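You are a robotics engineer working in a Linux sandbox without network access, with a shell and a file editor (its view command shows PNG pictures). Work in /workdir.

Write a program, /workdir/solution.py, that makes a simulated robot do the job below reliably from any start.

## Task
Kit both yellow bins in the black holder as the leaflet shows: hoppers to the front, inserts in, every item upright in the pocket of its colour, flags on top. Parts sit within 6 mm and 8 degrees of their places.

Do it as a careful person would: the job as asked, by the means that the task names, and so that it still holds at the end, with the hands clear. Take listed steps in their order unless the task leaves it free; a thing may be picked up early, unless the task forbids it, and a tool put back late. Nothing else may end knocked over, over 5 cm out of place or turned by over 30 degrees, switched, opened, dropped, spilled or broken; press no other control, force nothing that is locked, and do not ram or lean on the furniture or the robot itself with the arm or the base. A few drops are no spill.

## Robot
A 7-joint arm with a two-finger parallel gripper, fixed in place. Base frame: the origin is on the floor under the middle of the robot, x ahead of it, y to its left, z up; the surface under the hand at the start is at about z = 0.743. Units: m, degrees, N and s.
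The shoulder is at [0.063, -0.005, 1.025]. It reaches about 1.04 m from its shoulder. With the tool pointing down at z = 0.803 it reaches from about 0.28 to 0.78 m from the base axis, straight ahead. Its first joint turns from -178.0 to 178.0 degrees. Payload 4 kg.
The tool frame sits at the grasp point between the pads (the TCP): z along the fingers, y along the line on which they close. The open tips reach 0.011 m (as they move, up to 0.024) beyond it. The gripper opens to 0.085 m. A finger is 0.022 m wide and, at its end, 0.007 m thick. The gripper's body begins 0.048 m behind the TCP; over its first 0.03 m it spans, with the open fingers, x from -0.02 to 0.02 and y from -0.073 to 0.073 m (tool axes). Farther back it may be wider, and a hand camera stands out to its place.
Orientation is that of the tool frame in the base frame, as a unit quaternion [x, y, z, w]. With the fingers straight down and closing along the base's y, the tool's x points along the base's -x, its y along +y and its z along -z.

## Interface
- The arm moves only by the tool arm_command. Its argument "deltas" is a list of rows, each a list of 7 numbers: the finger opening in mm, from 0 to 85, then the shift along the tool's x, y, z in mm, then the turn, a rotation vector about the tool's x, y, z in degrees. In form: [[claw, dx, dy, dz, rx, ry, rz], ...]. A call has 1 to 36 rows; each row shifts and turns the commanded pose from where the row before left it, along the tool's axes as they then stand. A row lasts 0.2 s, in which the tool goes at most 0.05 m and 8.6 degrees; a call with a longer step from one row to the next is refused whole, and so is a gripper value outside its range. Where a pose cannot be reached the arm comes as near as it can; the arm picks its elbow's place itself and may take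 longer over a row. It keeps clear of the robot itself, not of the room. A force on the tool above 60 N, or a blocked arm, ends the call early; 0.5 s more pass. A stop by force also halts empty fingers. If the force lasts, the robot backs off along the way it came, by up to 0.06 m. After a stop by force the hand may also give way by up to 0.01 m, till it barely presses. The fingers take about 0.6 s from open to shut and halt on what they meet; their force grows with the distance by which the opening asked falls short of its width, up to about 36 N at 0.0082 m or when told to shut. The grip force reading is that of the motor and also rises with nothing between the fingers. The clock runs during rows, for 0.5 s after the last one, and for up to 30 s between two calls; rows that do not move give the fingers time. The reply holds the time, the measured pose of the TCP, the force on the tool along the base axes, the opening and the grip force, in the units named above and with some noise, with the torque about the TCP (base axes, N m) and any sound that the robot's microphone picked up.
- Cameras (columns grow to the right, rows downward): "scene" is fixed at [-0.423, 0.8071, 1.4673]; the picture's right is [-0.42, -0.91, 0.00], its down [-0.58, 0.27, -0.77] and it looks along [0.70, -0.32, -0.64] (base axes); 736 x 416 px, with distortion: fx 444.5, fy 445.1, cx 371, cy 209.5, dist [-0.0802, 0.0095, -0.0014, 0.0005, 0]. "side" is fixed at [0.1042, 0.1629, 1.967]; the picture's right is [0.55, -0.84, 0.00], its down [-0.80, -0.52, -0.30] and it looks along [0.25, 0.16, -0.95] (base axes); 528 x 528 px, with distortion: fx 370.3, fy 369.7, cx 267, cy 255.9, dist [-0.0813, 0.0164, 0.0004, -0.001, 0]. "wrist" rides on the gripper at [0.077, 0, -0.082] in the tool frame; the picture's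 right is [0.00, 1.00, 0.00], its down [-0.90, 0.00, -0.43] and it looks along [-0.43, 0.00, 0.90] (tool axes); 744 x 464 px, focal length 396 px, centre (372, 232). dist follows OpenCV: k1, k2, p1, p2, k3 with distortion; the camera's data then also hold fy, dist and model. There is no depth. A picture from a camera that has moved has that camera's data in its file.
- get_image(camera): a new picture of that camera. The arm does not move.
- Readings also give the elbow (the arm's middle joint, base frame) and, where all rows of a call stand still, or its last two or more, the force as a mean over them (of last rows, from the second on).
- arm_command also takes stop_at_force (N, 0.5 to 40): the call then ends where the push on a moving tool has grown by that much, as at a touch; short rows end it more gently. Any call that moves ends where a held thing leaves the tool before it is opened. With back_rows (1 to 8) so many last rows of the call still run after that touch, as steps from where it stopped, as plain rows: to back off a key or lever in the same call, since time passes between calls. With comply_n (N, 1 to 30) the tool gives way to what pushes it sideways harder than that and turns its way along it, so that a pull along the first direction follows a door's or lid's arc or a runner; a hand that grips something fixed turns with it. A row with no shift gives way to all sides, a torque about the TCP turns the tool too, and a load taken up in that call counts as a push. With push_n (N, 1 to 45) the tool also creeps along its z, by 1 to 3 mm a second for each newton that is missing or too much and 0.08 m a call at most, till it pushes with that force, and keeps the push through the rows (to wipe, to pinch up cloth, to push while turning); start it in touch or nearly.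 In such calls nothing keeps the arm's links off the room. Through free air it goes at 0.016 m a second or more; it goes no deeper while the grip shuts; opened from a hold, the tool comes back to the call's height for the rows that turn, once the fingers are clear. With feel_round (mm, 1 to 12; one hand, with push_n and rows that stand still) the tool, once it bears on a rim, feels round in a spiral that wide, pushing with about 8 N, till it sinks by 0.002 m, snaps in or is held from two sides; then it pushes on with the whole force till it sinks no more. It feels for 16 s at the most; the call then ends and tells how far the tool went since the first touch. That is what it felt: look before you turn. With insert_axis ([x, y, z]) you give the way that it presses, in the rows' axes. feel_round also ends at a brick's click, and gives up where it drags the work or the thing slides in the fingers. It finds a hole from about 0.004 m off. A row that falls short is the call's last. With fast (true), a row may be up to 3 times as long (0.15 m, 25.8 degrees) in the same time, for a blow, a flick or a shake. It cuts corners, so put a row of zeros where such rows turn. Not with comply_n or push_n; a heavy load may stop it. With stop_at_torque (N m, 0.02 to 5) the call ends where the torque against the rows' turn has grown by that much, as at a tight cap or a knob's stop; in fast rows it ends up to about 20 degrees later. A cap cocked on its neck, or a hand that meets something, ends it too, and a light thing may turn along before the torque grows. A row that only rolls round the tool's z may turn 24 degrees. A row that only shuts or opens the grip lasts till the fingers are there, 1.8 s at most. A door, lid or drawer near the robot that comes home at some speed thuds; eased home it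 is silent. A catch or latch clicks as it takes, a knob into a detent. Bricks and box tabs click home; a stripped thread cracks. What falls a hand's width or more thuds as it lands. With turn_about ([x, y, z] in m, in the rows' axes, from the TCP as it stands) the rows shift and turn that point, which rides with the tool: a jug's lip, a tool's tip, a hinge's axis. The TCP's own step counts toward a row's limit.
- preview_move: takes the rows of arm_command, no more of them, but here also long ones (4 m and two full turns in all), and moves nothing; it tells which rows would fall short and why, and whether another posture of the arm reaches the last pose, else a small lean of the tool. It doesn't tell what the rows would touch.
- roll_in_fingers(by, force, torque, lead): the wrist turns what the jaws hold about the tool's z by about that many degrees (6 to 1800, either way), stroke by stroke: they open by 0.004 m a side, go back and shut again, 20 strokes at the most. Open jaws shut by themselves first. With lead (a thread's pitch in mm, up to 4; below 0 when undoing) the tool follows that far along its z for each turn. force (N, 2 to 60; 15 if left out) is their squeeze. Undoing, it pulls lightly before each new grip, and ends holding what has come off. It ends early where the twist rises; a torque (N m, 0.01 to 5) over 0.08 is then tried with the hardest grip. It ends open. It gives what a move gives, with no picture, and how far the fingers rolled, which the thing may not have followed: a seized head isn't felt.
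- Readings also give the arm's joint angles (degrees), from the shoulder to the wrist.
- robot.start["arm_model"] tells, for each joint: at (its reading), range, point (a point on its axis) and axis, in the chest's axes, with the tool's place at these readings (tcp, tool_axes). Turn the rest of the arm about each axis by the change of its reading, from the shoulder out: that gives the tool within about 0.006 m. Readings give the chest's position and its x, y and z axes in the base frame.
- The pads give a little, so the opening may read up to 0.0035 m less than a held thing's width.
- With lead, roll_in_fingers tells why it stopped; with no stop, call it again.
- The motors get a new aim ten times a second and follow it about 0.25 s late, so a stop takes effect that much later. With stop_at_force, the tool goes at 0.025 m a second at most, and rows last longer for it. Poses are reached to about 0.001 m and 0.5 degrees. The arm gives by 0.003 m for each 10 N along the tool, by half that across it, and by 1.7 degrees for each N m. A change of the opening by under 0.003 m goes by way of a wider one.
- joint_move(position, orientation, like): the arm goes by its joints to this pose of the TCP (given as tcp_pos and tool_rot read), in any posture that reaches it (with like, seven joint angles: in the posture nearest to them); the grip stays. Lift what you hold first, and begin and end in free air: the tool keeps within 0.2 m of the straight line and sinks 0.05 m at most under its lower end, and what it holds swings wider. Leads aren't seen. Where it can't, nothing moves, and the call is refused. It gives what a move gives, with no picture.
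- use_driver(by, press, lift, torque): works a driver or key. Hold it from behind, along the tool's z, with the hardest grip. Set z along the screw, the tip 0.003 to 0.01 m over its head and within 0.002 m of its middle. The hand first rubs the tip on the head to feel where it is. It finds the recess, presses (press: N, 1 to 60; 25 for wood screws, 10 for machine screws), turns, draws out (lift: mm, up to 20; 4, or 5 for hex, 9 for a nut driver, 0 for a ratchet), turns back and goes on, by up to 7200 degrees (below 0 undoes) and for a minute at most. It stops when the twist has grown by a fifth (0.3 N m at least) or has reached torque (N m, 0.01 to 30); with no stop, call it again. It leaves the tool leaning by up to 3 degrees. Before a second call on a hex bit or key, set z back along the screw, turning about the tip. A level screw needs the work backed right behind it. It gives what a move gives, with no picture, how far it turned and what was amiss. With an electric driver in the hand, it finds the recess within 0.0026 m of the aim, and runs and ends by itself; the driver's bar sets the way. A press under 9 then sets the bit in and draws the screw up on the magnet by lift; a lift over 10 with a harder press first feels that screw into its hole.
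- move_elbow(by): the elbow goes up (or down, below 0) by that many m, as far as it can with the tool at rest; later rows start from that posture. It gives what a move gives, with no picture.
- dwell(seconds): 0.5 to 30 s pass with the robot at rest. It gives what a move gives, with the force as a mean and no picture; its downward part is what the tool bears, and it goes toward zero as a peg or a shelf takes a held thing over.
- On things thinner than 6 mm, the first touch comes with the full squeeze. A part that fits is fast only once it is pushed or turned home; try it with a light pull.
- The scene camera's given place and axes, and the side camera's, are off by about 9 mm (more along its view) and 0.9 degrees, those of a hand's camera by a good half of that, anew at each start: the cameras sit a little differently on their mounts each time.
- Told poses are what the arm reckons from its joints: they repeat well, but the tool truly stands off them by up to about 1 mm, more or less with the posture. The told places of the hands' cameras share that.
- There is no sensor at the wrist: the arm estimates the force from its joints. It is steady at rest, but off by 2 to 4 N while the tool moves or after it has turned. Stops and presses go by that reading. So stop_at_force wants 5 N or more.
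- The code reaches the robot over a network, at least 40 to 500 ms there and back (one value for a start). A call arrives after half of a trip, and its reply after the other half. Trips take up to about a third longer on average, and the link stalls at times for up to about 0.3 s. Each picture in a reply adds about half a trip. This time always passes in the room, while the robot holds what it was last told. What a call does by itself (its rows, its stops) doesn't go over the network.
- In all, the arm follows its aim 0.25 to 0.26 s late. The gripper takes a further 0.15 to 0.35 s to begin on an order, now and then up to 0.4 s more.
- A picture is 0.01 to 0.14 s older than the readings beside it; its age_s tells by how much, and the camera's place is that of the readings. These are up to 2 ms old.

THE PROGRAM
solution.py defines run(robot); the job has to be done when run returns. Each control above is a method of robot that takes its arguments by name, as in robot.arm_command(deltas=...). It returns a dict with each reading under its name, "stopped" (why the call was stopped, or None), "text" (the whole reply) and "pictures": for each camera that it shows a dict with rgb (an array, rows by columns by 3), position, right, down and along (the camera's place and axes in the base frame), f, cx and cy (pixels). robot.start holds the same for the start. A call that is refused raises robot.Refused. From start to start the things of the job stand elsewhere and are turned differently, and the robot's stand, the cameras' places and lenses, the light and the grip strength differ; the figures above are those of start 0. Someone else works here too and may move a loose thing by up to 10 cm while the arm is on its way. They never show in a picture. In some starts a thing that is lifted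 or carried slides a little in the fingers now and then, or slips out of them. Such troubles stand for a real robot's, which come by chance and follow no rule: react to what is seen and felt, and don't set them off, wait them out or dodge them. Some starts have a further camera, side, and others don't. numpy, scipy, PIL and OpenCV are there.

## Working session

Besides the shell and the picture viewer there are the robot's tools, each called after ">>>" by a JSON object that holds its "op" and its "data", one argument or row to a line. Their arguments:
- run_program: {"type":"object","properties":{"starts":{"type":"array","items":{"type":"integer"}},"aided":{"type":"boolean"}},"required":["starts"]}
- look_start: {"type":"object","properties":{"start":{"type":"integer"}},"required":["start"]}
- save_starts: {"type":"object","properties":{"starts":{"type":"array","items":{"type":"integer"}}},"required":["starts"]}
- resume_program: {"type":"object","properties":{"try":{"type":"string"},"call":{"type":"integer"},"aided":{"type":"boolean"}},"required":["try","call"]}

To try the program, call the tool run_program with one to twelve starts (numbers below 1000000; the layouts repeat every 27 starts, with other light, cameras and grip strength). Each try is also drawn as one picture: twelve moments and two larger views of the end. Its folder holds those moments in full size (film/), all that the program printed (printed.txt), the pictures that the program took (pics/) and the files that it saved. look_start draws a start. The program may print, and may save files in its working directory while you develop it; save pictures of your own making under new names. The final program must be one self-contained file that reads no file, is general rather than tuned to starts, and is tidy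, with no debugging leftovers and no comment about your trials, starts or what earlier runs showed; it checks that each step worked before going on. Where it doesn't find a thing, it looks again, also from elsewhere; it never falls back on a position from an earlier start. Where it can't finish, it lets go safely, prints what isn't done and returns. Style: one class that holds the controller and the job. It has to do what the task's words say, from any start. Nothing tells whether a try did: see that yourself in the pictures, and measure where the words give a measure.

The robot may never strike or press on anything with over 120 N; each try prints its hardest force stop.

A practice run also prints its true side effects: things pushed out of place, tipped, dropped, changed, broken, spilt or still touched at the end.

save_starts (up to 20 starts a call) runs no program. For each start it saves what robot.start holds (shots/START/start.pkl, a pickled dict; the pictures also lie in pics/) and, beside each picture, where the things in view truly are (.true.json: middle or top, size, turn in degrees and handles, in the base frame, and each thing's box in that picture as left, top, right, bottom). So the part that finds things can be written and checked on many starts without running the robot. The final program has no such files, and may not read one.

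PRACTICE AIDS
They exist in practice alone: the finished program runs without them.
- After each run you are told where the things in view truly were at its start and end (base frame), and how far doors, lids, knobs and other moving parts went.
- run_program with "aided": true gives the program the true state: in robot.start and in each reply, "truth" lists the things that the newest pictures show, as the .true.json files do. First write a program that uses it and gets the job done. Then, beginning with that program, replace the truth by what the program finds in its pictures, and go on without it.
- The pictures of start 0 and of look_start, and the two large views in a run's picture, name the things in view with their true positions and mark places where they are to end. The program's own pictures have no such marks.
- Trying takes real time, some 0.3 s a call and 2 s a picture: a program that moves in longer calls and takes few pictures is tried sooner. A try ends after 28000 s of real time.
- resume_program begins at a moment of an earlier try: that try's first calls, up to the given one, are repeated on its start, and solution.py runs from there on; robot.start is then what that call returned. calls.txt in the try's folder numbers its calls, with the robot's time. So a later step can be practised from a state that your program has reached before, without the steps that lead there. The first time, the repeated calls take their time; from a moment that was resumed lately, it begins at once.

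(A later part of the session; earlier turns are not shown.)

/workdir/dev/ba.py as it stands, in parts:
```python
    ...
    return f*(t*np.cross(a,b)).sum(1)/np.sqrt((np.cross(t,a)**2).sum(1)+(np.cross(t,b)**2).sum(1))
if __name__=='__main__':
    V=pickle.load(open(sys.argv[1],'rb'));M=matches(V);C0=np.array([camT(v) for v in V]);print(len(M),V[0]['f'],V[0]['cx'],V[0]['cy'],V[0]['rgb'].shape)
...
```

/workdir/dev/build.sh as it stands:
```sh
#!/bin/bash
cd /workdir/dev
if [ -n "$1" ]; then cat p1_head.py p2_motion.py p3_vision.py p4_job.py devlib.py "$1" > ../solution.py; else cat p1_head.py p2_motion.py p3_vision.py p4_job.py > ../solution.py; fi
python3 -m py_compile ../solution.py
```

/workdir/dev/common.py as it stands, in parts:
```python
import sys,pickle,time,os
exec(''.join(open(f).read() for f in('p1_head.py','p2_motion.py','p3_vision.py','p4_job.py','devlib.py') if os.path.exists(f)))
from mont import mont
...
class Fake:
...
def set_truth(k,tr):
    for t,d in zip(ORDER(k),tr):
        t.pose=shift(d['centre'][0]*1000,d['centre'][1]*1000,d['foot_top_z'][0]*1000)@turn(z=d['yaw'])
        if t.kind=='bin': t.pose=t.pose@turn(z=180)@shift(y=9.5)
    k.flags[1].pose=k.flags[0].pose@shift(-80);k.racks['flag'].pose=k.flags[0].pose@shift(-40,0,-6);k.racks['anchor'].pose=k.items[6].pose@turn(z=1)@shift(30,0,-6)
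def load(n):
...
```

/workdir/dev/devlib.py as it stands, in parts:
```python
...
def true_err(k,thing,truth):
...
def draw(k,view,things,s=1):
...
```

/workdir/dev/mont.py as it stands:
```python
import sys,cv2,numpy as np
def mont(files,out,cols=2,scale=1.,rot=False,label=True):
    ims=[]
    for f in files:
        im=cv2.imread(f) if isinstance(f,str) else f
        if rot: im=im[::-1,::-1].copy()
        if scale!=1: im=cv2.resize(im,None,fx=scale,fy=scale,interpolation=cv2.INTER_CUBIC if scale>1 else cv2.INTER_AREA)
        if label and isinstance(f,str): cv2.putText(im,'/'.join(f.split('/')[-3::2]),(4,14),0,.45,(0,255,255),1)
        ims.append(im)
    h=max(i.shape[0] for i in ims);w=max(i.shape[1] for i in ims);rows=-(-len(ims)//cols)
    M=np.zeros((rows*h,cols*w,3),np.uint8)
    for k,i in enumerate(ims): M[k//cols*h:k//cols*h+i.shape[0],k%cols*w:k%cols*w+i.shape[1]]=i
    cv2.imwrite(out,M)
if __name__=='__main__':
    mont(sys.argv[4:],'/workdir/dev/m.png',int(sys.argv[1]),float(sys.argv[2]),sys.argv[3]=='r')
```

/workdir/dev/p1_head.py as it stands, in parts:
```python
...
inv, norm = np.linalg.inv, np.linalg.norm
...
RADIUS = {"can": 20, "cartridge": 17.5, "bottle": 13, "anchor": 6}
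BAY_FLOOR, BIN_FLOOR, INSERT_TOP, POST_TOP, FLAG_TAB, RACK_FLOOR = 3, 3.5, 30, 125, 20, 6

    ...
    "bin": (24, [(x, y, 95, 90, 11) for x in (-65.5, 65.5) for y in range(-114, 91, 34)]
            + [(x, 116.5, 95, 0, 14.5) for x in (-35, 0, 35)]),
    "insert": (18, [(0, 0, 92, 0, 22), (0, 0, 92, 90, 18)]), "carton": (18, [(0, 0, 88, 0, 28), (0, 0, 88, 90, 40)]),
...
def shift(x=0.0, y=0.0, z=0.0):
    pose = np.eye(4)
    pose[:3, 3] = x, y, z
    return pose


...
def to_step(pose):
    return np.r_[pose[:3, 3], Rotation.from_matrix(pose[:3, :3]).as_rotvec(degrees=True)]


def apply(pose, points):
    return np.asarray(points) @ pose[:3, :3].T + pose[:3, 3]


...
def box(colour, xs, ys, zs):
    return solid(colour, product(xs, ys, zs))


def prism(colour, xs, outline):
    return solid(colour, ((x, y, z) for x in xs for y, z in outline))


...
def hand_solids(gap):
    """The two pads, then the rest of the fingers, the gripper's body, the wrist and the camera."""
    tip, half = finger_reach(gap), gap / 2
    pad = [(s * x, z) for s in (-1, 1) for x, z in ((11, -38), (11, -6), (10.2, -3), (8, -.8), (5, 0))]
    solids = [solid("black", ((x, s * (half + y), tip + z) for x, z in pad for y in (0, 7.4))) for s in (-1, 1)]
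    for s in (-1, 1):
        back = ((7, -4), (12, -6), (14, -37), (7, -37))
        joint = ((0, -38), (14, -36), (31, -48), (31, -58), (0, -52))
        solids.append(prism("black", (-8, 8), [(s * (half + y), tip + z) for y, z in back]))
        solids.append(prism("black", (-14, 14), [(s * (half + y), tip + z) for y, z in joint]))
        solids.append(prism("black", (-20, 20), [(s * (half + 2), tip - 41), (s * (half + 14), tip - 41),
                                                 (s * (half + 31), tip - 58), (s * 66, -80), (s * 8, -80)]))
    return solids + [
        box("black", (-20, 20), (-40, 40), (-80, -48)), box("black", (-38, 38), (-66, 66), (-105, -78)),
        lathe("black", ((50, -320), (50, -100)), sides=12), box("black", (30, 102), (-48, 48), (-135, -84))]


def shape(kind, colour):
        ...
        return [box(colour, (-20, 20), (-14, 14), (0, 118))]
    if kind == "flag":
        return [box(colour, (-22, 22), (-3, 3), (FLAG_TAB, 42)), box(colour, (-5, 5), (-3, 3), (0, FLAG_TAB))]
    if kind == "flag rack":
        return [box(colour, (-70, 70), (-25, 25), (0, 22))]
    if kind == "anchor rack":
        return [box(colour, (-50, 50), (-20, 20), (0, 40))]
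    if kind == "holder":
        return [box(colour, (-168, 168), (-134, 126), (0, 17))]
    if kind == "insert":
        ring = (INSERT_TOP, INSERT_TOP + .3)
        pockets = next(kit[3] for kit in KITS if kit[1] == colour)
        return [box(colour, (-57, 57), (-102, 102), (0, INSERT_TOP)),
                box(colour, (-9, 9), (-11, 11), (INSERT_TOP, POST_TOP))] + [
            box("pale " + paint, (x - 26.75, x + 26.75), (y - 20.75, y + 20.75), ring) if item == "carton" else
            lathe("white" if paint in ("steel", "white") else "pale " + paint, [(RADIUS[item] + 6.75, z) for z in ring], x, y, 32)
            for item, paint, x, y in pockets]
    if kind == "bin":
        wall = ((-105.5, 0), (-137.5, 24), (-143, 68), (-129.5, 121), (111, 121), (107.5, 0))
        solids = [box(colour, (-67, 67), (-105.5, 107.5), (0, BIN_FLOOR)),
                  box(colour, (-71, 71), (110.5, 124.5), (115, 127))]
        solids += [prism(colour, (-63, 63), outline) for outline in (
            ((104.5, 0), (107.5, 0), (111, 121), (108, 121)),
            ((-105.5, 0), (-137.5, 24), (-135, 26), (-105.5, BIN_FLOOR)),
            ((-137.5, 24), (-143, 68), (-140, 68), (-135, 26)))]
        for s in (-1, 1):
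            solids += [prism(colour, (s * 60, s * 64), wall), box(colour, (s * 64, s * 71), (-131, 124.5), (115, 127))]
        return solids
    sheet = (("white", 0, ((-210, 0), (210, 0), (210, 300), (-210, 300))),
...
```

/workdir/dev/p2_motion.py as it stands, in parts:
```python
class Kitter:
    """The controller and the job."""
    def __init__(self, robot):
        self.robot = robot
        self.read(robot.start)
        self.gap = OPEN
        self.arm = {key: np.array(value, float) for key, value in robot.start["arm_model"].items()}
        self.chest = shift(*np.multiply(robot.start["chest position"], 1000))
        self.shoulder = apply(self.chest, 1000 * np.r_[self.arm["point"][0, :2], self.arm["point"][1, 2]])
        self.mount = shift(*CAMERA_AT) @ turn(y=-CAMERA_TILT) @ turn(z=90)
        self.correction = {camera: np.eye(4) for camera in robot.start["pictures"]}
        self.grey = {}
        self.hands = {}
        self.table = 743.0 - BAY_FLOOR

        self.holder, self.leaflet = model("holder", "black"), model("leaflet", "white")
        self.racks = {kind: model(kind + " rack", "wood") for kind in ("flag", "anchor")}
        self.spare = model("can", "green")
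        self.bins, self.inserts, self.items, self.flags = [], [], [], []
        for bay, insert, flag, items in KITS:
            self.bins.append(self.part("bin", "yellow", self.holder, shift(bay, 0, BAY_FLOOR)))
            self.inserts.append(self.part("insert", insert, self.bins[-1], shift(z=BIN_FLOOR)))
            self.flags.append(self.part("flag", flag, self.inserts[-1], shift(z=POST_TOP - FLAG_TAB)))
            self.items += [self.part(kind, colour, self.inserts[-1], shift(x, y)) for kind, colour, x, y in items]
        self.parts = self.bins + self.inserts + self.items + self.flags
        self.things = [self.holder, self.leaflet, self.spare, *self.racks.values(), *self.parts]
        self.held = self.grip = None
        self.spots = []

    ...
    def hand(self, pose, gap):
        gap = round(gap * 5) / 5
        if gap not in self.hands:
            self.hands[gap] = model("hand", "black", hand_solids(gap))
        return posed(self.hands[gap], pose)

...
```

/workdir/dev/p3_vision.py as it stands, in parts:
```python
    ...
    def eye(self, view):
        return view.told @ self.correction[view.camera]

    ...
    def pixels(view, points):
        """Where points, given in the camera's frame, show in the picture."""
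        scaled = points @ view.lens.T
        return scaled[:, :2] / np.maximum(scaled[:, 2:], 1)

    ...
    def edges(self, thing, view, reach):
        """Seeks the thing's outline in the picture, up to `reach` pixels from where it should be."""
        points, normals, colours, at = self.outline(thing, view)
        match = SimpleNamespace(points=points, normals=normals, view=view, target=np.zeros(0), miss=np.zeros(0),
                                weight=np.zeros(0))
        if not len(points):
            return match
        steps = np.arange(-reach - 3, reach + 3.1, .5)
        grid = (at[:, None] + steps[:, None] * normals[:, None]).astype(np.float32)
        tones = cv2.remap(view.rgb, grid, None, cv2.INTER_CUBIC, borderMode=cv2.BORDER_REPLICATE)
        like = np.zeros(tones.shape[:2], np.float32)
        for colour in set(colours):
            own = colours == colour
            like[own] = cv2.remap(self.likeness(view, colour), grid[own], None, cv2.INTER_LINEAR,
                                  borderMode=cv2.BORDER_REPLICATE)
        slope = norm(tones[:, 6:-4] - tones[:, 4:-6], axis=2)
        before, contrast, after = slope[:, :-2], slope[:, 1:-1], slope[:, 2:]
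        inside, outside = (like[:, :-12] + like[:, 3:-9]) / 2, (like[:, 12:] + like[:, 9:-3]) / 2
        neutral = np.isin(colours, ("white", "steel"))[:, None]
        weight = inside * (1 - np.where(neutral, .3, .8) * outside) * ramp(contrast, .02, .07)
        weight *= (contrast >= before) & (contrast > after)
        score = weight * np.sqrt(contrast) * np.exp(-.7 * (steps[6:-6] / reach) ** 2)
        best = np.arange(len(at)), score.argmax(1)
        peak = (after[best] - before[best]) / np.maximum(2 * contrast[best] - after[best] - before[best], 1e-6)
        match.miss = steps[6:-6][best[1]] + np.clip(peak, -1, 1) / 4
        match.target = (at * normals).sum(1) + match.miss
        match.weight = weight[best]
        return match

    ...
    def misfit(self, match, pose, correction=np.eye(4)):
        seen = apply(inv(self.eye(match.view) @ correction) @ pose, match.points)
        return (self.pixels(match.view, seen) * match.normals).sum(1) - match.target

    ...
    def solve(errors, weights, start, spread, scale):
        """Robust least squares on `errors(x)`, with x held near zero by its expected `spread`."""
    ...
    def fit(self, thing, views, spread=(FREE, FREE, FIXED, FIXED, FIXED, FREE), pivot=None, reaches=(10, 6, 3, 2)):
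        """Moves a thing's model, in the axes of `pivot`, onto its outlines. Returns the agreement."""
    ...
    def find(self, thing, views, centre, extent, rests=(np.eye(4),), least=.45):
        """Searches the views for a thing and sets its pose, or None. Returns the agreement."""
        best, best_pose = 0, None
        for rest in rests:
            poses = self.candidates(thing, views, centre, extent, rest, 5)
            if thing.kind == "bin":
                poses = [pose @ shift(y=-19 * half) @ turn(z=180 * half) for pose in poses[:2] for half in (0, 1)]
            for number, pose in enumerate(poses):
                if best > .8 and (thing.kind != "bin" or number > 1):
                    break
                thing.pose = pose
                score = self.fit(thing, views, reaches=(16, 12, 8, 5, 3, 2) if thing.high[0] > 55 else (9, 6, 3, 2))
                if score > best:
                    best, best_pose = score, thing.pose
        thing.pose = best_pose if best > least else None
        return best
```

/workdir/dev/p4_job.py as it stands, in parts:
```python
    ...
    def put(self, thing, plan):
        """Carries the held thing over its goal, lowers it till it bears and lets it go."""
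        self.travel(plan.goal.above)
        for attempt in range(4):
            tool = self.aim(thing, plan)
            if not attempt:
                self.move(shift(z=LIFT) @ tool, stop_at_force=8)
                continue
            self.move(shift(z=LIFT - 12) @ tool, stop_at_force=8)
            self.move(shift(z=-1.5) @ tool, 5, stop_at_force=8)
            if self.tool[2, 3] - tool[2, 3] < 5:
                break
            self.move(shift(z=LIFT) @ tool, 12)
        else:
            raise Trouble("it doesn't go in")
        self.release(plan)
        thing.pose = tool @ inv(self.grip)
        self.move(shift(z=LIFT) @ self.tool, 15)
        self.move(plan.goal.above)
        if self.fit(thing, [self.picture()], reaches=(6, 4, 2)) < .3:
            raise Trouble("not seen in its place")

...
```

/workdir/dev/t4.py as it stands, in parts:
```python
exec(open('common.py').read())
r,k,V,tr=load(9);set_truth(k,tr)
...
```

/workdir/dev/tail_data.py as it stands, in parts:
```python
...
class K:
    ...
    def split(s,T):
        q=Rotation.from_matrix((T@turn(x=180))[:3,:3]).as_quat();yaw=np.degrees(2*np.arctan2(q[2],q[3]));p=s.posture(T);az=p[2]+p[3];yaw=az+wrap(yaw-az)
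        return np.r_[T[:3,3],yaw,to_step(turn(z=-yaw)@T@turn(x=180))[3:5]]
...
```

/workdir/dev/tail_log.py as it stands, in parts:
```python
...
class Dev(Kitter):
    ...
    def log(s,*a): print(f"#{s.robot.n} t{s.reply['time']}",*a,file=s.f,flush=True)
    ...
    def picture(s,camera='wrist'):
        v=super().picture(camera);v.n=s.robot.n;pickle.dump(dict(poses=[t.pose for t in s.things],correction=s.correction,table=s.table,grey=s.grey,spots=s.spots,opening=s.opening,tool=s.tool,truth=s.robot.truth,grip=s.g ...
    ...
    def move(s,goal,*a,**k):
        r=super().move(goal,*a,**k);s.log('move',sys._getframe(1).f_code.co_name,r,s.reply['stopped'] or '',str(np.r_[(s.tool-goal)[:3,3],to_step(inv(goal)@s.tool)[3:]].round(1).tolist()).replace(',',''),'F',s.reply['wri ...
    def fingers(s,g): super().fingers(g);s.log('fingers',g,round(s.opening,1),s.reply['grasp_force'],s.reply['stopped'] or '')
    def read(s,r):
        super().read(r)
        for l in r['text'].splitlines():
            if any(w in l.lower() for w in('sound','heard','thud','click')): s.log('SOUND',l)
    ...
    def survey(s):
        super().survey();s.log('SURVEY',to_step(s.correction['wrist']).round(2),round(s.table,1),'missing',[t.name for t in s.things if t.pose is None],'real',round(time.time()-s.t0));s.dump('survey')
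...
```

View /workdir/dev/m.png

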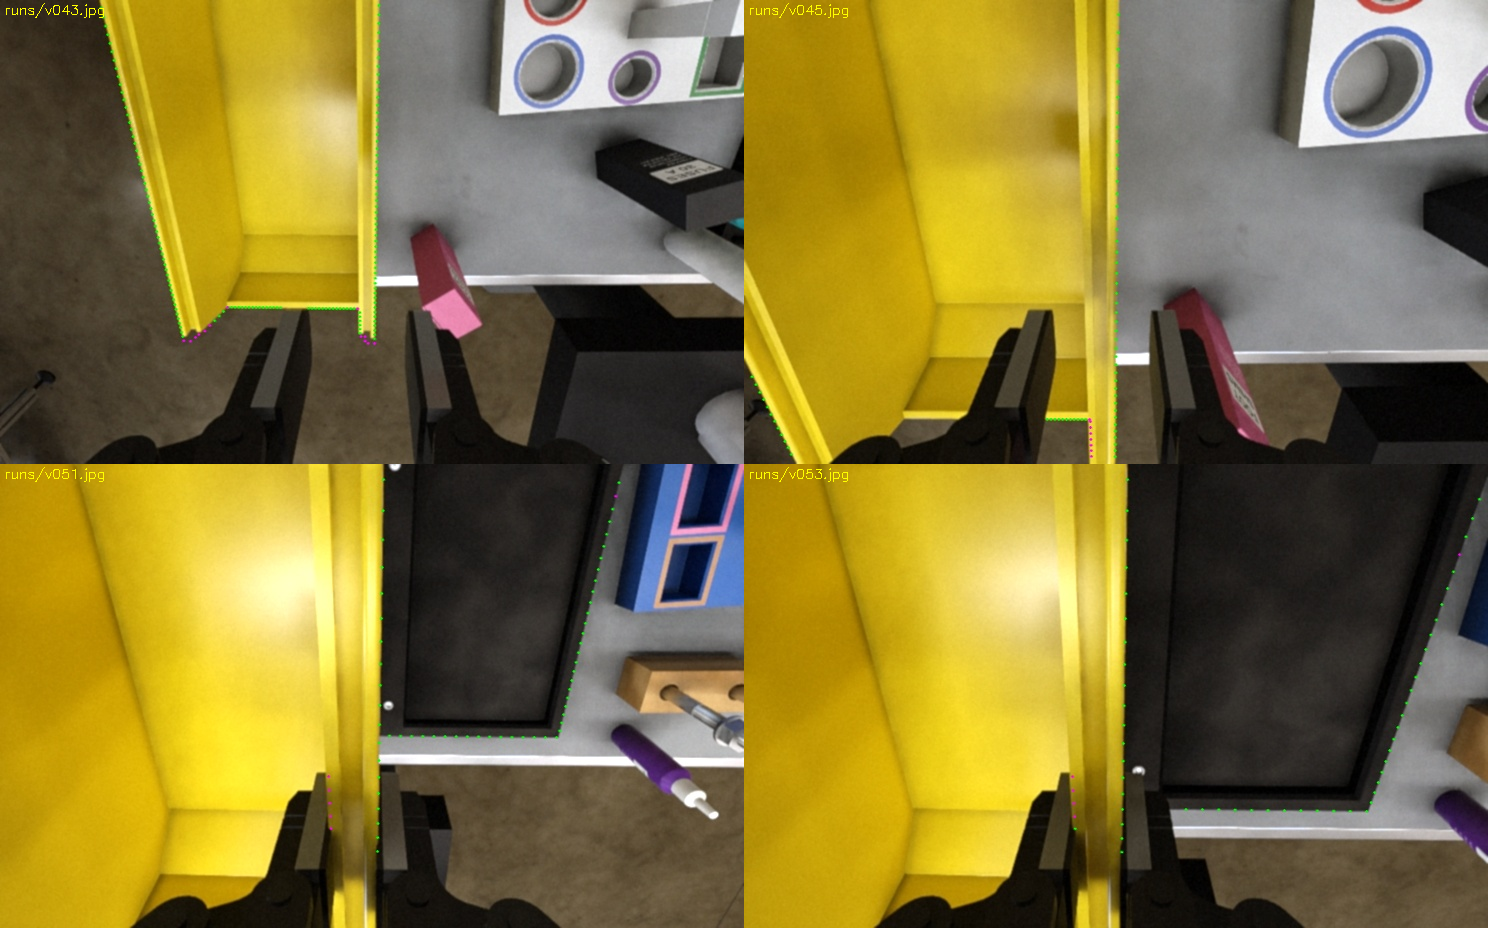

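```bash
cd /workdir/dev; python3 - <<'E'
p=open('p1_head.py').read()
p=p.replace('''                  box(colour, (-71, 71), (110.5''','''                  box("inner " + colour, (-60, 60), (-105.5, 104.5), (BIN_FLOOR, BIN_FLOOR + .3)),
                  box(colour, (-71, 71), (110.5''').replace('(-134, 126), (0, 17)','(-134, 126), (0, 20)')
open('p1_head.py','w').write(p)
p=open('p3_vision.py').read()
p=p.replace('("white", "steel"))','("white", "steel", "inner yellow"))')
open('p3_vision.py','w').write(p)
E
cat > dims.py <<'E'
exec(open('common.py').read())
def lines(k,t,V,reach=3):
    G={}
    for v in V:
        m=k.edges(t,v,reach)
        if not len(m.points): continue
        b=k.misfit(m,t.pose);J=np.transpose([(k.misfit(m,t.pose@shift(*e*.1))-b)/.1 for e in np.eye(3)])
        vals=[np.unique(np.vstack([s.points for s in t.solids])[:,a].round(1)) for a in range(3)]
        for p,w,j,e in zip(m.points,m.weight,J,b):
            fx=[a for a in range(3) if np.abs(vals[a]-p[a]).min()<.02]
            if len(fx)==2: G.setdefault(tuple(round(p[a],1) if a in fx else None for a in range(3)),[]).append((j[fx[0]],j[fx[1]],-e,w))
    return G
def report(G,nmin=60):
    for key,a in sorted(G.items(),key=str):
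        a=np.array(a);n=len(a);a=a[a[:,3]>.25]
        if len(a)<nmin: continue
        x=np.zeros(2)
        for i in range(8):
            w=1/(1+((a[:,:2]@x-a[:,2])/.8)**2);H=(a[:,:2].T*w)@a[:,:2]+np.eye(2)*1;x=np.linalg.solve(H,(a[:,:2].T*w)@a[:,2])
        print('  ',str([None if c is None else float(c) for c in key]).replace('None','*'),len(a),'/',n,'off',x.round(1),'sd',(3*np.sqrt(np.diag(inv(H)))).round(1))
if __name__=='__main__':
    r,k,V,tr=load(9);set_truth(k,tr);S=pickle.load(open('../runs/009_start9/survey.pkl','rb'))
    for t,p in zip(k.things,S['poses']):
        if t.pose is None and p is not None: t.pose=shift(z=740-S['table'])@p
    for name in sys.argv[1:]:
        G={}
        for t in k.things:
            if t.kind==name or t.name==name:
                k.fit(t,V,reaches=(4,3,2));print(t.name,true_err(k,t,tr))
                for key,a in lines(k,t,V,5).items(): G.setdefault(key,[]).extend(a)
        report(G)
E
python3 dims.py holder bin "blue insert"
```

```text
black holder None
   [*, -134.0, 20.0] 398 / 398 off [-0.6 -1.5] sd [0.3 0.6]
   [*, 126.0, 20.0] 401 / 406 off [ 0.7 -3.1] sd [0.3 0.6]
   [-168.0, *, 20.0] 190 / 222 off [-1.3 -1.3] sd [0.4 0.8]
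   [168.0, *, 0.0] 73 / 193 off [1.4 0.6] sd [1.  1.8]
   [168.0, *, 20.0] 167 / 186 off [ 1.7 -2.1] sd [0.6 1. ]
yellow bin [-1.6, -0.1, 0.5, -0.1, 0.0, 0.0]
yellow bin [0.6, 0.3, 0.5, 0.5, 0.0, 0.0]
   [*, -105.5, 3.5] 83 / 200 off [3.  0.5] sd [0.4 1.8]
   [*, -105.5, 3.8] 308 / 318 off [3.  0.5] sd [0.4 1. ]
   [*, -137.5, 24.0] 118 / 220 off [-0.1  1. ] sd [0.4 2.8]
   [*, -143.0, 68.0] 681 / 689 off [-0.8  1. ] sd [0.2 0.4]
   [*, 104.5, 3.8] 190 / 192 off [ 1.9 -0.1] sd [0.5 0.9]
   [*, 107.5, 0.0] 192 / 192 off [2.1 2.4] sd [0.3 1. ]
   [*, 124.5, 115.0] 95 / 104 off [0.2 1. ] sd [0.2 0.8]
   [*, 124.5, 127.0] 850 / 854 off [ 0.4 -0.6] sd [0.1 0.2]
   [-60.0, *, 3.8] 211 / 215 off [0.5 0.2] sd [0.8 1.4]
   [-71.0, *, 115.0] 131 / 131 off [-0.1 -0.1] sd [0.2 3. ]
   [-71.0, *, 127.0] 1047 / 1073 off [ 0.1 -0.6] sd [0.1 0.3]
   [60.0, *, 121.0] 61 / 283 off [-0.4 -2.5] sd [0.6 1.4]
   [60.0, *, 3.8] 78 / 79 off [-0.4  0.1] sd [1.2 2.6]
   [67.0, *, 0.0] 563 / 566 off [-0.3  1. ] sd [0.2 0.4]
   [71.0, *, 115.0] 114 / 117 off [ 0.  -0.1] sd [0.3 0.5]
   [71.0, *, 127.0] 882 / 888 off [ 0.1 -0.5] sd [0.1 0.3]
blue insert [0.2, 0.3, 0.5, 0.2, 0.0, 0.0]
   [*, -102.0, 0.0] 118 / 119 off [ 0.7 -0.4] sd [0.5 1.4]
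   [*, -102.0, 30.0] 160 / 160 off [ 0.1 -0. ] sd [0.5 1.1]
   [*, 102.0, 0.0] 169 / 169 off [-0.8 -0.4] sd [0.5 0.9]
   [*, 102.0, 30.0] 183 / 183 off [-0.4  1.1] sd [0.4 0.9]
   [-57.0, *, 0.0] 235 / 244 off [0.4 0.4] sd [0.4 0.9]
   [-57.0, *, 30.0] 327 / 380 off [0.1 0.3] sd [0.2 0.8]
   [-9.0, 11.0, *] 61 / 73 off [ 0.7 -0.4] sd [0.8 0.5]
   [57.0, *, 30.0] 437 / 555 off [-0.2 -0.2] sd [0.2 0.4]
   [9.0, -11.0, *] 100 / 122 off [0.5 0.5] sd [0.8 0.4]
```

```bash
cd /workdir/dev; grep "stopped in" ../runs/009_start9/log.txt | sed 's/stopped.*got//'; cat > t5.py <<'E'
exec(open('common.py').read())
r,k,V,tr=load(9);set_truth(k,tr);S=pickle.load(open('../runs/009_start9/survey.pkl','rb'))
k.holder.pose=shift(z=740-S['table'])@S['poses'][0];k.fit(k.holder,V);print(to_step(k.holder.pose),to_step(S['poses'][0]),to_step(pickle.load(open('../runs/009_start9/end.pkl','rb'))['poses'][0]))
def rect(v,P,x0,x1,y0,y1,s,gain):
    pl=P@shift(x0,y1)@np.diag([1/s,-1/s,1,1]);W=v.lens@(inv(k.eye(v))@pl)[:3,[0,1,3]]
    im=cv2.warpPerspective(v.rgb,W,(int((x1-x0)*s),int((y1-y0)*s)),flags=cv2.INTER_CUBIC|cv2.WARP_INVERSE_MAP);im=np.clip(im*gain,0,255).astype(np.uint8)[:,:,::-1].copy()
    for x in range(x0,x1,10): cv2.line(im,(int((x-x0)*s),0),(int((x-x0)*s),12),(0,0,255));cv2.putText(im,str(x),(int((x-x0)*s),24),0,.35,(0,0,255))
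    for y in range(y0,y1,10): cv2.line(im,(0,int((y1-y)*s)),(12,int((y1-y)*s)),(0,0,255));cv2.putText(im,str(y),(14,int((y1-y)*s)),0,.35,(0,0,255))
    return im
ims=[]
for (x0,x1,y0,y1) in ((-40,40,80,140),(-40,40,-140,-80)):
    c=apply(k.holder.pose,((x0+x1)/2,(y0+y1)/2,18));L=[]
    for i,v in enumerate(V):
        q=apply(inv(k.eye(v)),[c]);p=k.pixels(v,q)[0]
        if 40<p[0]<700 and 30<p[1]<300: L.append((q[0,2],i))
    for d,i in sorted(L)[:3]: ims.append(rect(V[i],k.holder.pose@shift(z=18),x0,x1,y0,y1,6,450));print(i,d,apply(inv(k.holder.pose),k.eye(V[i])[:3,3]).round())
mont(ims,'m.png',3)
E
python3 t5.py
```

```text
#55 t141.2 move put False  [1.6 -0.0 17.0 0.0 0.0 -0.0] F [-1.0, 0.3, -1.9] 11.2
#59 t146.3 move put False  [0.9 0.0 17.0 0.0 0.0 -0.0] F [1.1, -0.4, -0.6] 11.2
#63 t151.5 move put False  [0.6 0.4 17.2 -0.3 0.4 -0.0] F [-0.5, -0.2, -2.2] 11.2
[433.10975279 -49.61510598 739.99999992   0.00000004  -0.00000004 -89.91505959] [432.31636707 -50.50349752 740.76268482  -0.           0.         -89.91349965] [431.53604457 -51.0288796  740.76268483  -0.00000003   0.         -89.85456868]
7 234.6047595428804 [  5. 193. 255.]
4 313.78137897831857 [  5.  -6. 332.]
5 314.142282580607 [-88.  -9. 320.]
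22 289.90841988491945 [-207.   77.  240.]
24 303.1866624803204 [-279. -175.  252.]
6 315.0043115927019 [ 90. -19. 320.]
```

View /workdir/dev/m.png

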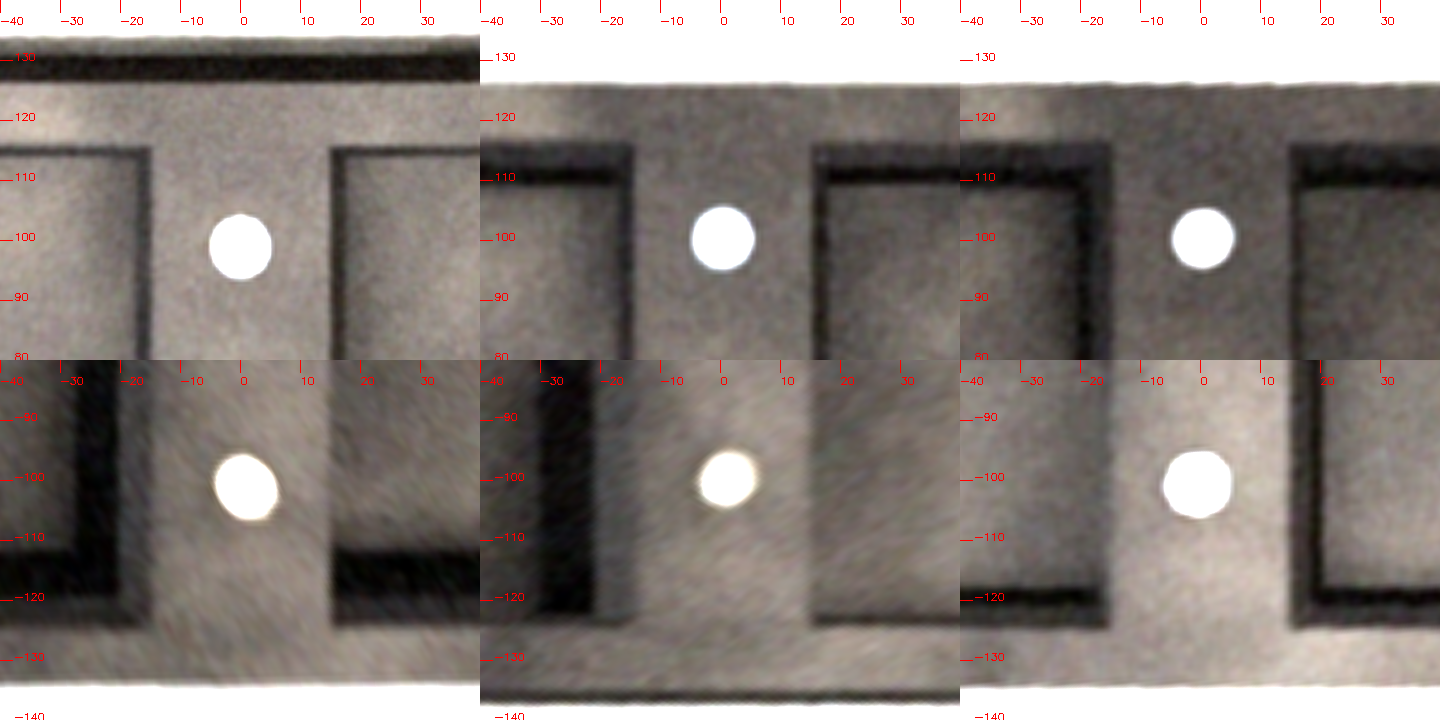

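```bash
cd /workdir/dev; python3 - <<'E'
p=open('p1_head.py').read()
a=p.index('        wall = ((-105.5');b=p.index('        return solids\n    sheet')
p=p[:a]+'''        wall = ((-104.5, 0), (-139.5, 25), (-145.8, 69), (-130.5, 120), (109, 120), (107.5, 0))
        solids = [box(colour, (-66.7, 66.7), (-104.5, 107.5), (0, BIN_FLOOR)),
                  box("inner " + colour, (-59.5, 59.5), (-104.5, 104.4), (BIN_FLOOR, BIN_FLOOR + .4)),
                  box(colour, (-71, 71), (108.5, 122.8), (115, 126.4))]
        solids += [prism(colour, (-63, 63), outline) for outline in (
            ((104.4, 0), (107.5, 0), (109, 120), (106, 120)),
            ((-104.5, 0), (-139.5, 25), (-137, 27), (-104.5, BIN_FLOOR)),
            ((-139.5, 25), (-145.8, 69), (-142.5, 69), (-137, 27)))]
        for s in (-1, 1):
            solids += [prism(colour, (s * 59.6, s * 64), wall), box(colour, (s * 64, s * 71), (-131, 122.8), (115, 126.4))]
'''+p[b:]
p=p.replace('(-168, 168), (-134, 126), (0, 20)','(-169.5, 169.5), (-134.5, 126.5), (0, 18)').replace('(x, 116.5, 95, 0, 14.5)','(x, 115.3, 95, 0, 14.5)')
open('p1_head.py','w').write(p)
p=open('p2_motion.py').read()
p=p.replace('shift(bay, 0, BAY_FLOOR)','shift(bay, 3, BAY_FLOOR)')
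open('p2_motion.py','w').write(p)
p=open('p3_vision.py').read()
p=p.replace('shift(y=-19 * half)','shift(y=-23 * half)')
open('p3_vision.py','w').write(p)
p=open('p4_job.py').read()
p=p.replace('5, stop_at_force=8)','5, stop_at_force=14)')
open('p4_job.py','w').write(p)
p=open('tail_log.py').read()
p=p.replace("r,s.reply['stopped'] or '',str","r,(s.reply['stopped'] or '').replace('the force on the tool changed by as much as was asked','force').split('; the commanded')[0],str")
open('tail_log.py','w').write(p)
E
cat >> common.py <<'E'

import glob,json
def states(run):
    f=open(f'../runs/{run}/states.pkl','rb');S=[]
    while True:
        try: S.append(pickle.load(f))
        except EOFError: break
    F=sorted(x for x in glob.glob(f'../runs/{run}/pics/*.png') if not os.path.basename(x).startswith('000_'));F.sort(key=lambda x:int(os.path.basename(x).split('_')[0]))
    for s,x in zip(S,F): s['file']=x
    return S
def restore(k,s):
    for t,p in zip(k.things,s['poses']): t.pose=p
    k.correction=dict(s['correction']);k.table=s['table'];k.grey=dict(s['grey']);k.spots=list(s['spots'])
    if 'tool' in s: k.tool=s['tool'];k.opening=k.gap=s['opening'];k.grip=s['grip'];k.held=s['held'] and k.things[s['held']]
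def view_of(k,s):
    d=json.load(open(s['file'][:-3]+'json'));d['rgb']=cv2.imread(s['file'])[:,:,::-1];k.robot.next=d;k.opening=s['opening'];k.tool=s['tool'];return k.picture(s['camera'])
def at(run,call):
    k=Kitter(Fake(0));s=[s for s in states(run) if s['call']==call][0];restore(k,s);return k,view_of(k,s),s
E
cat ../runs/009_start9/pics/071_wrist.json; ./build.sh tail_log.py
```

```text
{"position": [0.4961, -0.0309, 0.994], "right": [0.0004, -1.0, -0.0009], "down": [-0.8996, -0.0008, 0.4367], "along": [-0.4367, 0.0007, -0.8996], "f": 395.9, "cx": 372.0, "cy": 232.0, "age_s": 0.035}
```

>>> {"op": "run_program", "data": {
  "starts": [9],
  "aided": true
}}

```text
start 9: the program crashed; ended at 162 s after 64 calls; force stops 0; side effects: kit bin is still touched; picture: runs/010_start9/film.png
truly, at the start (base frame, m): pocket insert middle [0.497, 0.249, 0.802], turned 4.0 degrees; kit bin middle [0.411, 0.517, 0.803], turned 89.0 degrees; chain spray can middle [0.78, 0.268, 0.804], turned 105.0 degrees; grease cartridge middle [0.618, -0.08, 0.806], turned 15.0 degrees; threadlocker bottle middle [0.294, -0.295, 0.801], turned -93.0 degrees; oil bottle middle [0.367, 0.162, 0.801], turned -72.0 degrees; sensor carton middle [0.592, -0.267, 0.799], turned -79.0 degrees; fuse carton middle [0.389, 0.225, 0.799], turned -73.0 degrees; kit flag middle [0.663, 0.137, 0.767], turned -67.0 degrees; pocket insert middle [0.491, -0.348, 0.802], turned 4.0 degrees; kit bin middle [0.43, -0.599, 0.803], turned -109.0 degrees; safety pin carton middle [0.366, -0.423, 0.799], turned -76.0 degrees; shim carton middle [0.303, 0.391, 0.799], turned -144.0 degrees; floor anchor middle [0.359, -0.295, 0.811], turned -90.0 degrees; floor anchor middle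 [0.36, -0.355, 0.811], turned -87.0 degrees; resin cartridge middle [0.308, 0.142, 0.806], turned -40.0 degrees
truly, at the end (base frame, m): pocket insert middle [0.497, 0.249, 0.802], turned 4.0 degrees; kit bin middle [0.424, 0.036, 0.855], turned 91.0 degrees; chain spray can middle [0.78, 0.268, 0.804], turned 105.0 degrees; grease cartridge middle [0.618, -0.08, 0.806], turned 15.0 degrees; threadlocker bottle middle [0.294, -0.295, 0.801], turned -93.0 degrees; oil bottle middle [0.367, 0.162, 0.801], turned -72.0 degrees; sensor carton middle [0.592, -0.267, 0.799], turned -79.0 degrees; fuse carton middle [0.389, 0.225, 0.799], turned -73.0 degrees; kit flag middle [0.663, 0.137, 0.767], turned -67.0 degrees; pocket insert middle [0.491, -0.348, 0.802], turned 4.0 degrees; kit bin middle [0.43, -0.599, 0.803], turned -109.0 degrees; safety pin carton middle [0.366, -0.423, 0.799], turned -76.0 degrees; shim carton middle [0.303, 0.391, 0.799], turned -144.0 degrees; floor anchor middle [0.359, -0.295, 0.811], turned -90.0 degrees; floor anchor middle [0.36, -0.355, 0.811], turned -87.0 degrees; resin cartridge middle [0.308, 0.142, 0.806], turned -40.0 degrees
yellow bin: it doesn't go in
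Traceback (most recent call last):
  File "solution.py", line 978, in run
    try: k.work()
         ~~~~~~^^
  File "solution.py", line 915, in work
    self.deliver(thing)
    ~~~~~~~~~~~~^^^^^^^
  File "solution.py", line 905, in deliver
    self.put(thing, plan)
    ~~~~~~~~^^^^^^^^^^^^^
  File "solution.py", line 876, in put
    raise Trouble("it doesn't go in")
RuntimeError: it doesn't go in
```

```bash
cd /workdir/dev; grep -E "SURVEY|aim|False" ../runs/010_start9/log.txt | head -9; cat > t5.py <<'E'
exec(open('common.py').read())
k,v,s=at('010_start9',57);t=k.bins[0];t.pose=v.hand.pose@inv(k.grip)
print([x for x in s['truth'] if x['name']=='kit bin'][0]);print(to_step(inv(k.holder.pose)@t.pose).round(1),to_step(k.holder.pose).round(1))
k2,v2,s2=at('010_start9',45)
mont([draw(k,v,[t,k.holder,v.hand],2)],'m.png',1)
E
python3 t5.py
```

```text
#40 t103.8 SURVEY [ 4.34 -5.62  6.31  0.37 -0.12 -0.43] 740.6 missing ['white leaflet'] real 81
#51 t137.9 fit aim yellow bin 0.72 moved [2.6 0.4 -0.3 0.2 -1.2 -0.1] err [-0.5 0.7 1.3 -0.0 1.7 1.0]
#51 t137.9 fit aim black holder 0.83 moved [-0.1 0.1 -0.0 0.0 0.0 0.0] err 
#53 t143.6 fit aim yellow bin 0.75 moved [0.7 0.4 0.8 0.2 -0.3 -0.0] err [-0.3 -0.1 2.4 -0.1 0.3 0.0]
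#53 t143.6 fit aim black holder 0.87 moved [0.1 0.1 0.0 0.0 -0.0 0.0] err 
#55 t148.1 move put False stopped in row 10: force [0.0 -1.0 6.6 0.3 0.3 -0.4] F [0.0, 0.2, -4.7] 11.2
#57 t149.8 fit aim yellow bin 0.74 moved [0.5 0.4 0.2 0.1 -0.3 -0.0] err [-0.6 -0.1 2.2 -0.1 0.0 1.0]
#57 t149.8 fit aim black holder 0.86 moved [-0.0 0.0 -0.0 0.0 0.0 -0.0] err 
#59 t154.0 move put False stopped in row 9: force [0.3 -0.7 7.2 -0.2 0.3 0.2] F [-1.1, 0.0, -1.1] 11.2
{'name': 'kit bin', 'centre': [0.425, 0.037, 0.855], 'size': [0.142, 0.269, 0.127], 'yaw': 90.0, 'tilt': 1, 'foot_top_z': [0.79, 0.92]}
[-86.4   3.2  53.2  -0.1   0.3  -0.3] [432.5 -49.  740.6   0.    0.  -89.8]
```

View /workdir/dev/m.png

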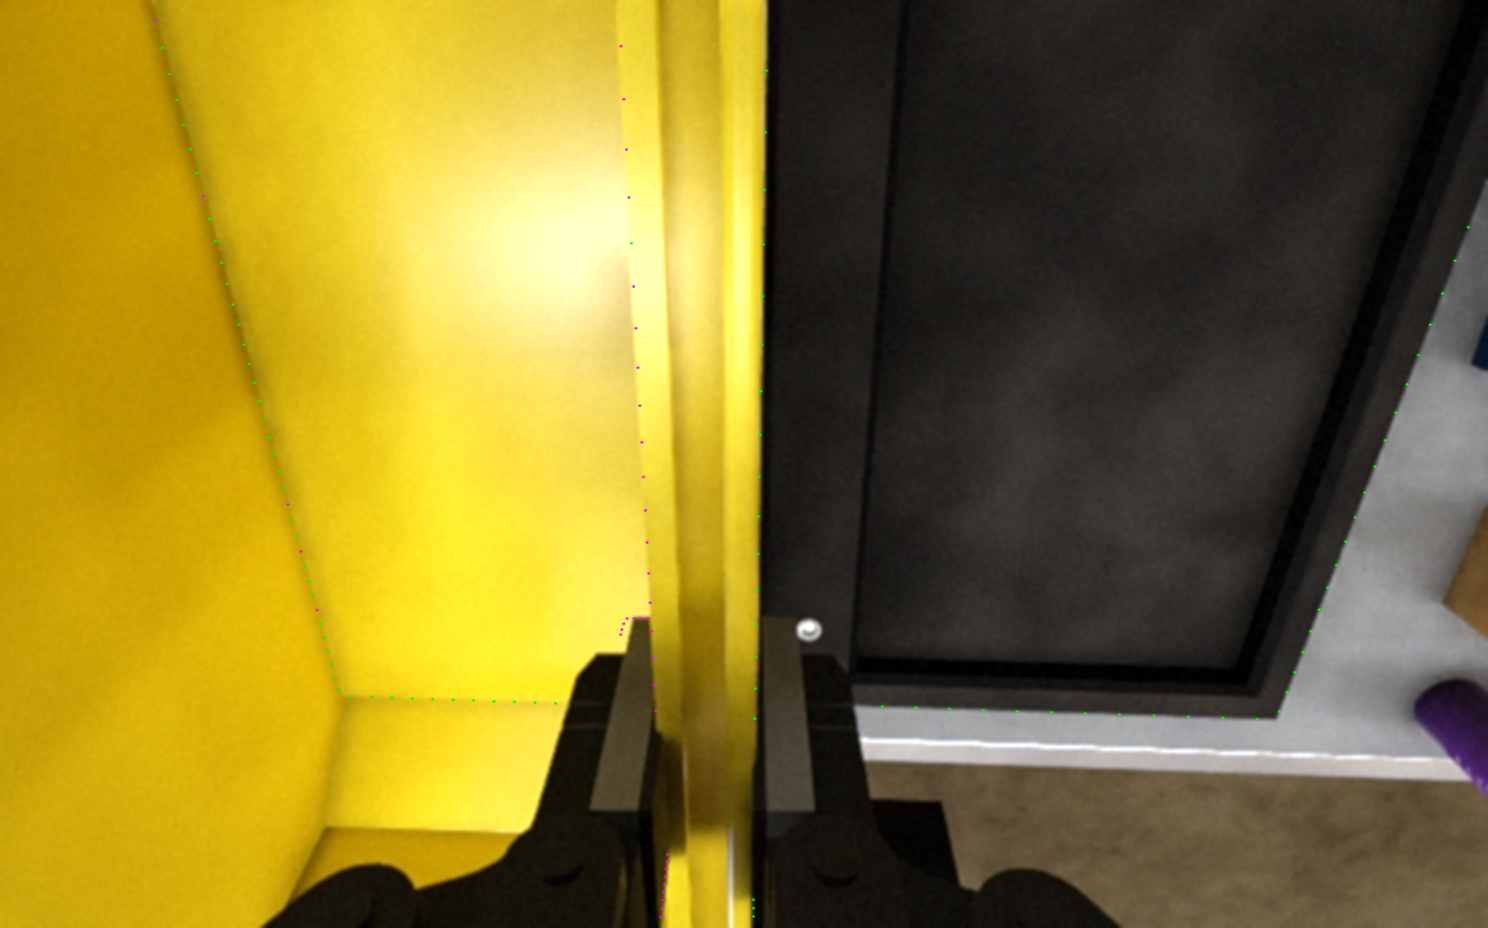

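```bash
cd /workdir/dev; sed -i 's/RACK_FLOOR = 3, 3.5, 30/RACK_FLOOR = 6, 3.7, 30/' p1_head.py; sed -i 's/743.0 - BAY_FLOOR/743.0/' p2_motion.py
sed -i 's/shift(y=9.5)/shift(y=11.5)/' common.py; ./build.sh tail_log.py
```

```text
(no output)
```

>>> {"op": "run_program", "data": {
  "starts": [9],
  "aided": true
}}

```text
start 9: the program crashed; ended at 628 s after 311 calls; force stops 0; side effects: kit anchor is still touched; picture: runs/011_start9/film.png
truly, at the start (base frame, m): pocket insert middle [0.497, 0.249, 0.802], turned 4.0 degrees; kit bin middle [0.411, 0.517, 0.803], turned 89.0 degrees; chain spray can middle [0.78, 0.268, 0.804], turned 105.0 degrees; grease cartridge middle [0.618, -0.08, 0.806], turned 15.0 degrees; threadlocker bottle middle [0.294, -0.295, 0.801], turned -93.0 degrees; oil bottle middle [0.367, 0.162, 0.801], turned -72.0 degrees; sensor carton middle [0.592, -0.267, 0.799], turned -79.0 degrees; fuse carton middle [0.389, 0.225, 0.799], turned -73.0 degrees; kit flag middle [0.663, 0.137, 0.767], turned -67.0 degrees; pocket insert middle [0.491, -0.348, 0.802], turned 4.0 degrees; kit bin middle [0.43, -0.599, 0.803], turned -109.0 degrees; safety pin carton middle [0.366, -0.423, 0.799], turned -76.0 degrees; shim carton middle [0.303, 0.391, 0.799], turned -144.0 degrees; floor anchor middle [0.359, -0.295, 0.811], turned -90.0 degrees; floor anchor middle [0.36, -0.355, 0.811], turned -87.0 degrees; resin cartridge middle [0.308, 0.142, 0.806], turned -40.0 degrees
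truly, at the end (base frame, m): pocket insert middle [0.437, 0.036, 0.812], turned -90.0 degrees; kit bin middle [0.425, 0.036, 0.809], turned 90.0 degrees; chain spray can middle [0.498, 0.249, 0.804], turned 88.0 degrees; grease cartridge middle [0.504, 0.008, 0.82], turned 109.0 degrees; threadlocker bottle middle [0.437, 0.074, 0.815], turned 53.0 degrees; oil bottle middle [0.437, -0.001, 0.815], turned 135.0 degrees; sensor carton middle [0.37, 0.062, 0.813], turned 91.0 degrees; fuse carton middle [0.371, 0.007, 0.813], turned -90.0 degrees; kit flag middle [0.663, 0.137, 0.767], turned -67.0 degrees; pocket insert middle [0.435, -0.137, 0.812], turned -91.0 degrees; kit bin middle [0.424, -0.137, 0.809], turned 90.0 degrees; safety pin carton middle [0.366, -0.423, 0.799], turned -76.0 degrees; shim carton middle [0.303, 0.391, 0.799], turned -144.0 degrees; floor anchor middle [0.435, -0.103, 0.866], turned -135.0 degrees; floor anchor middle [0.36, -0.355, 0.811], turned -87.0 degrees; resin cartridge middle [0.308, 0.142, 0.806], turned -40.0 degrees
steel anchor: it doesn't go in
Traceback (most recent call last):
  File "solution.py", line 978, in run
    try: k.work()
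         ~~~~~~^^
  File "solution.py", line 915, in work
    self.deliver(thing)
    ~~~~~~~~~~~~^^^^^^^
  File "solution.py", line 905, in deliver
    self.put(thing, plan)
    ~~~~~~~~^^^^^^^^^^^^^
  File "solution.py", line 876, in put
    raise Trouble("it doesn't go in")
RuntimeError: it doesn't go in
```

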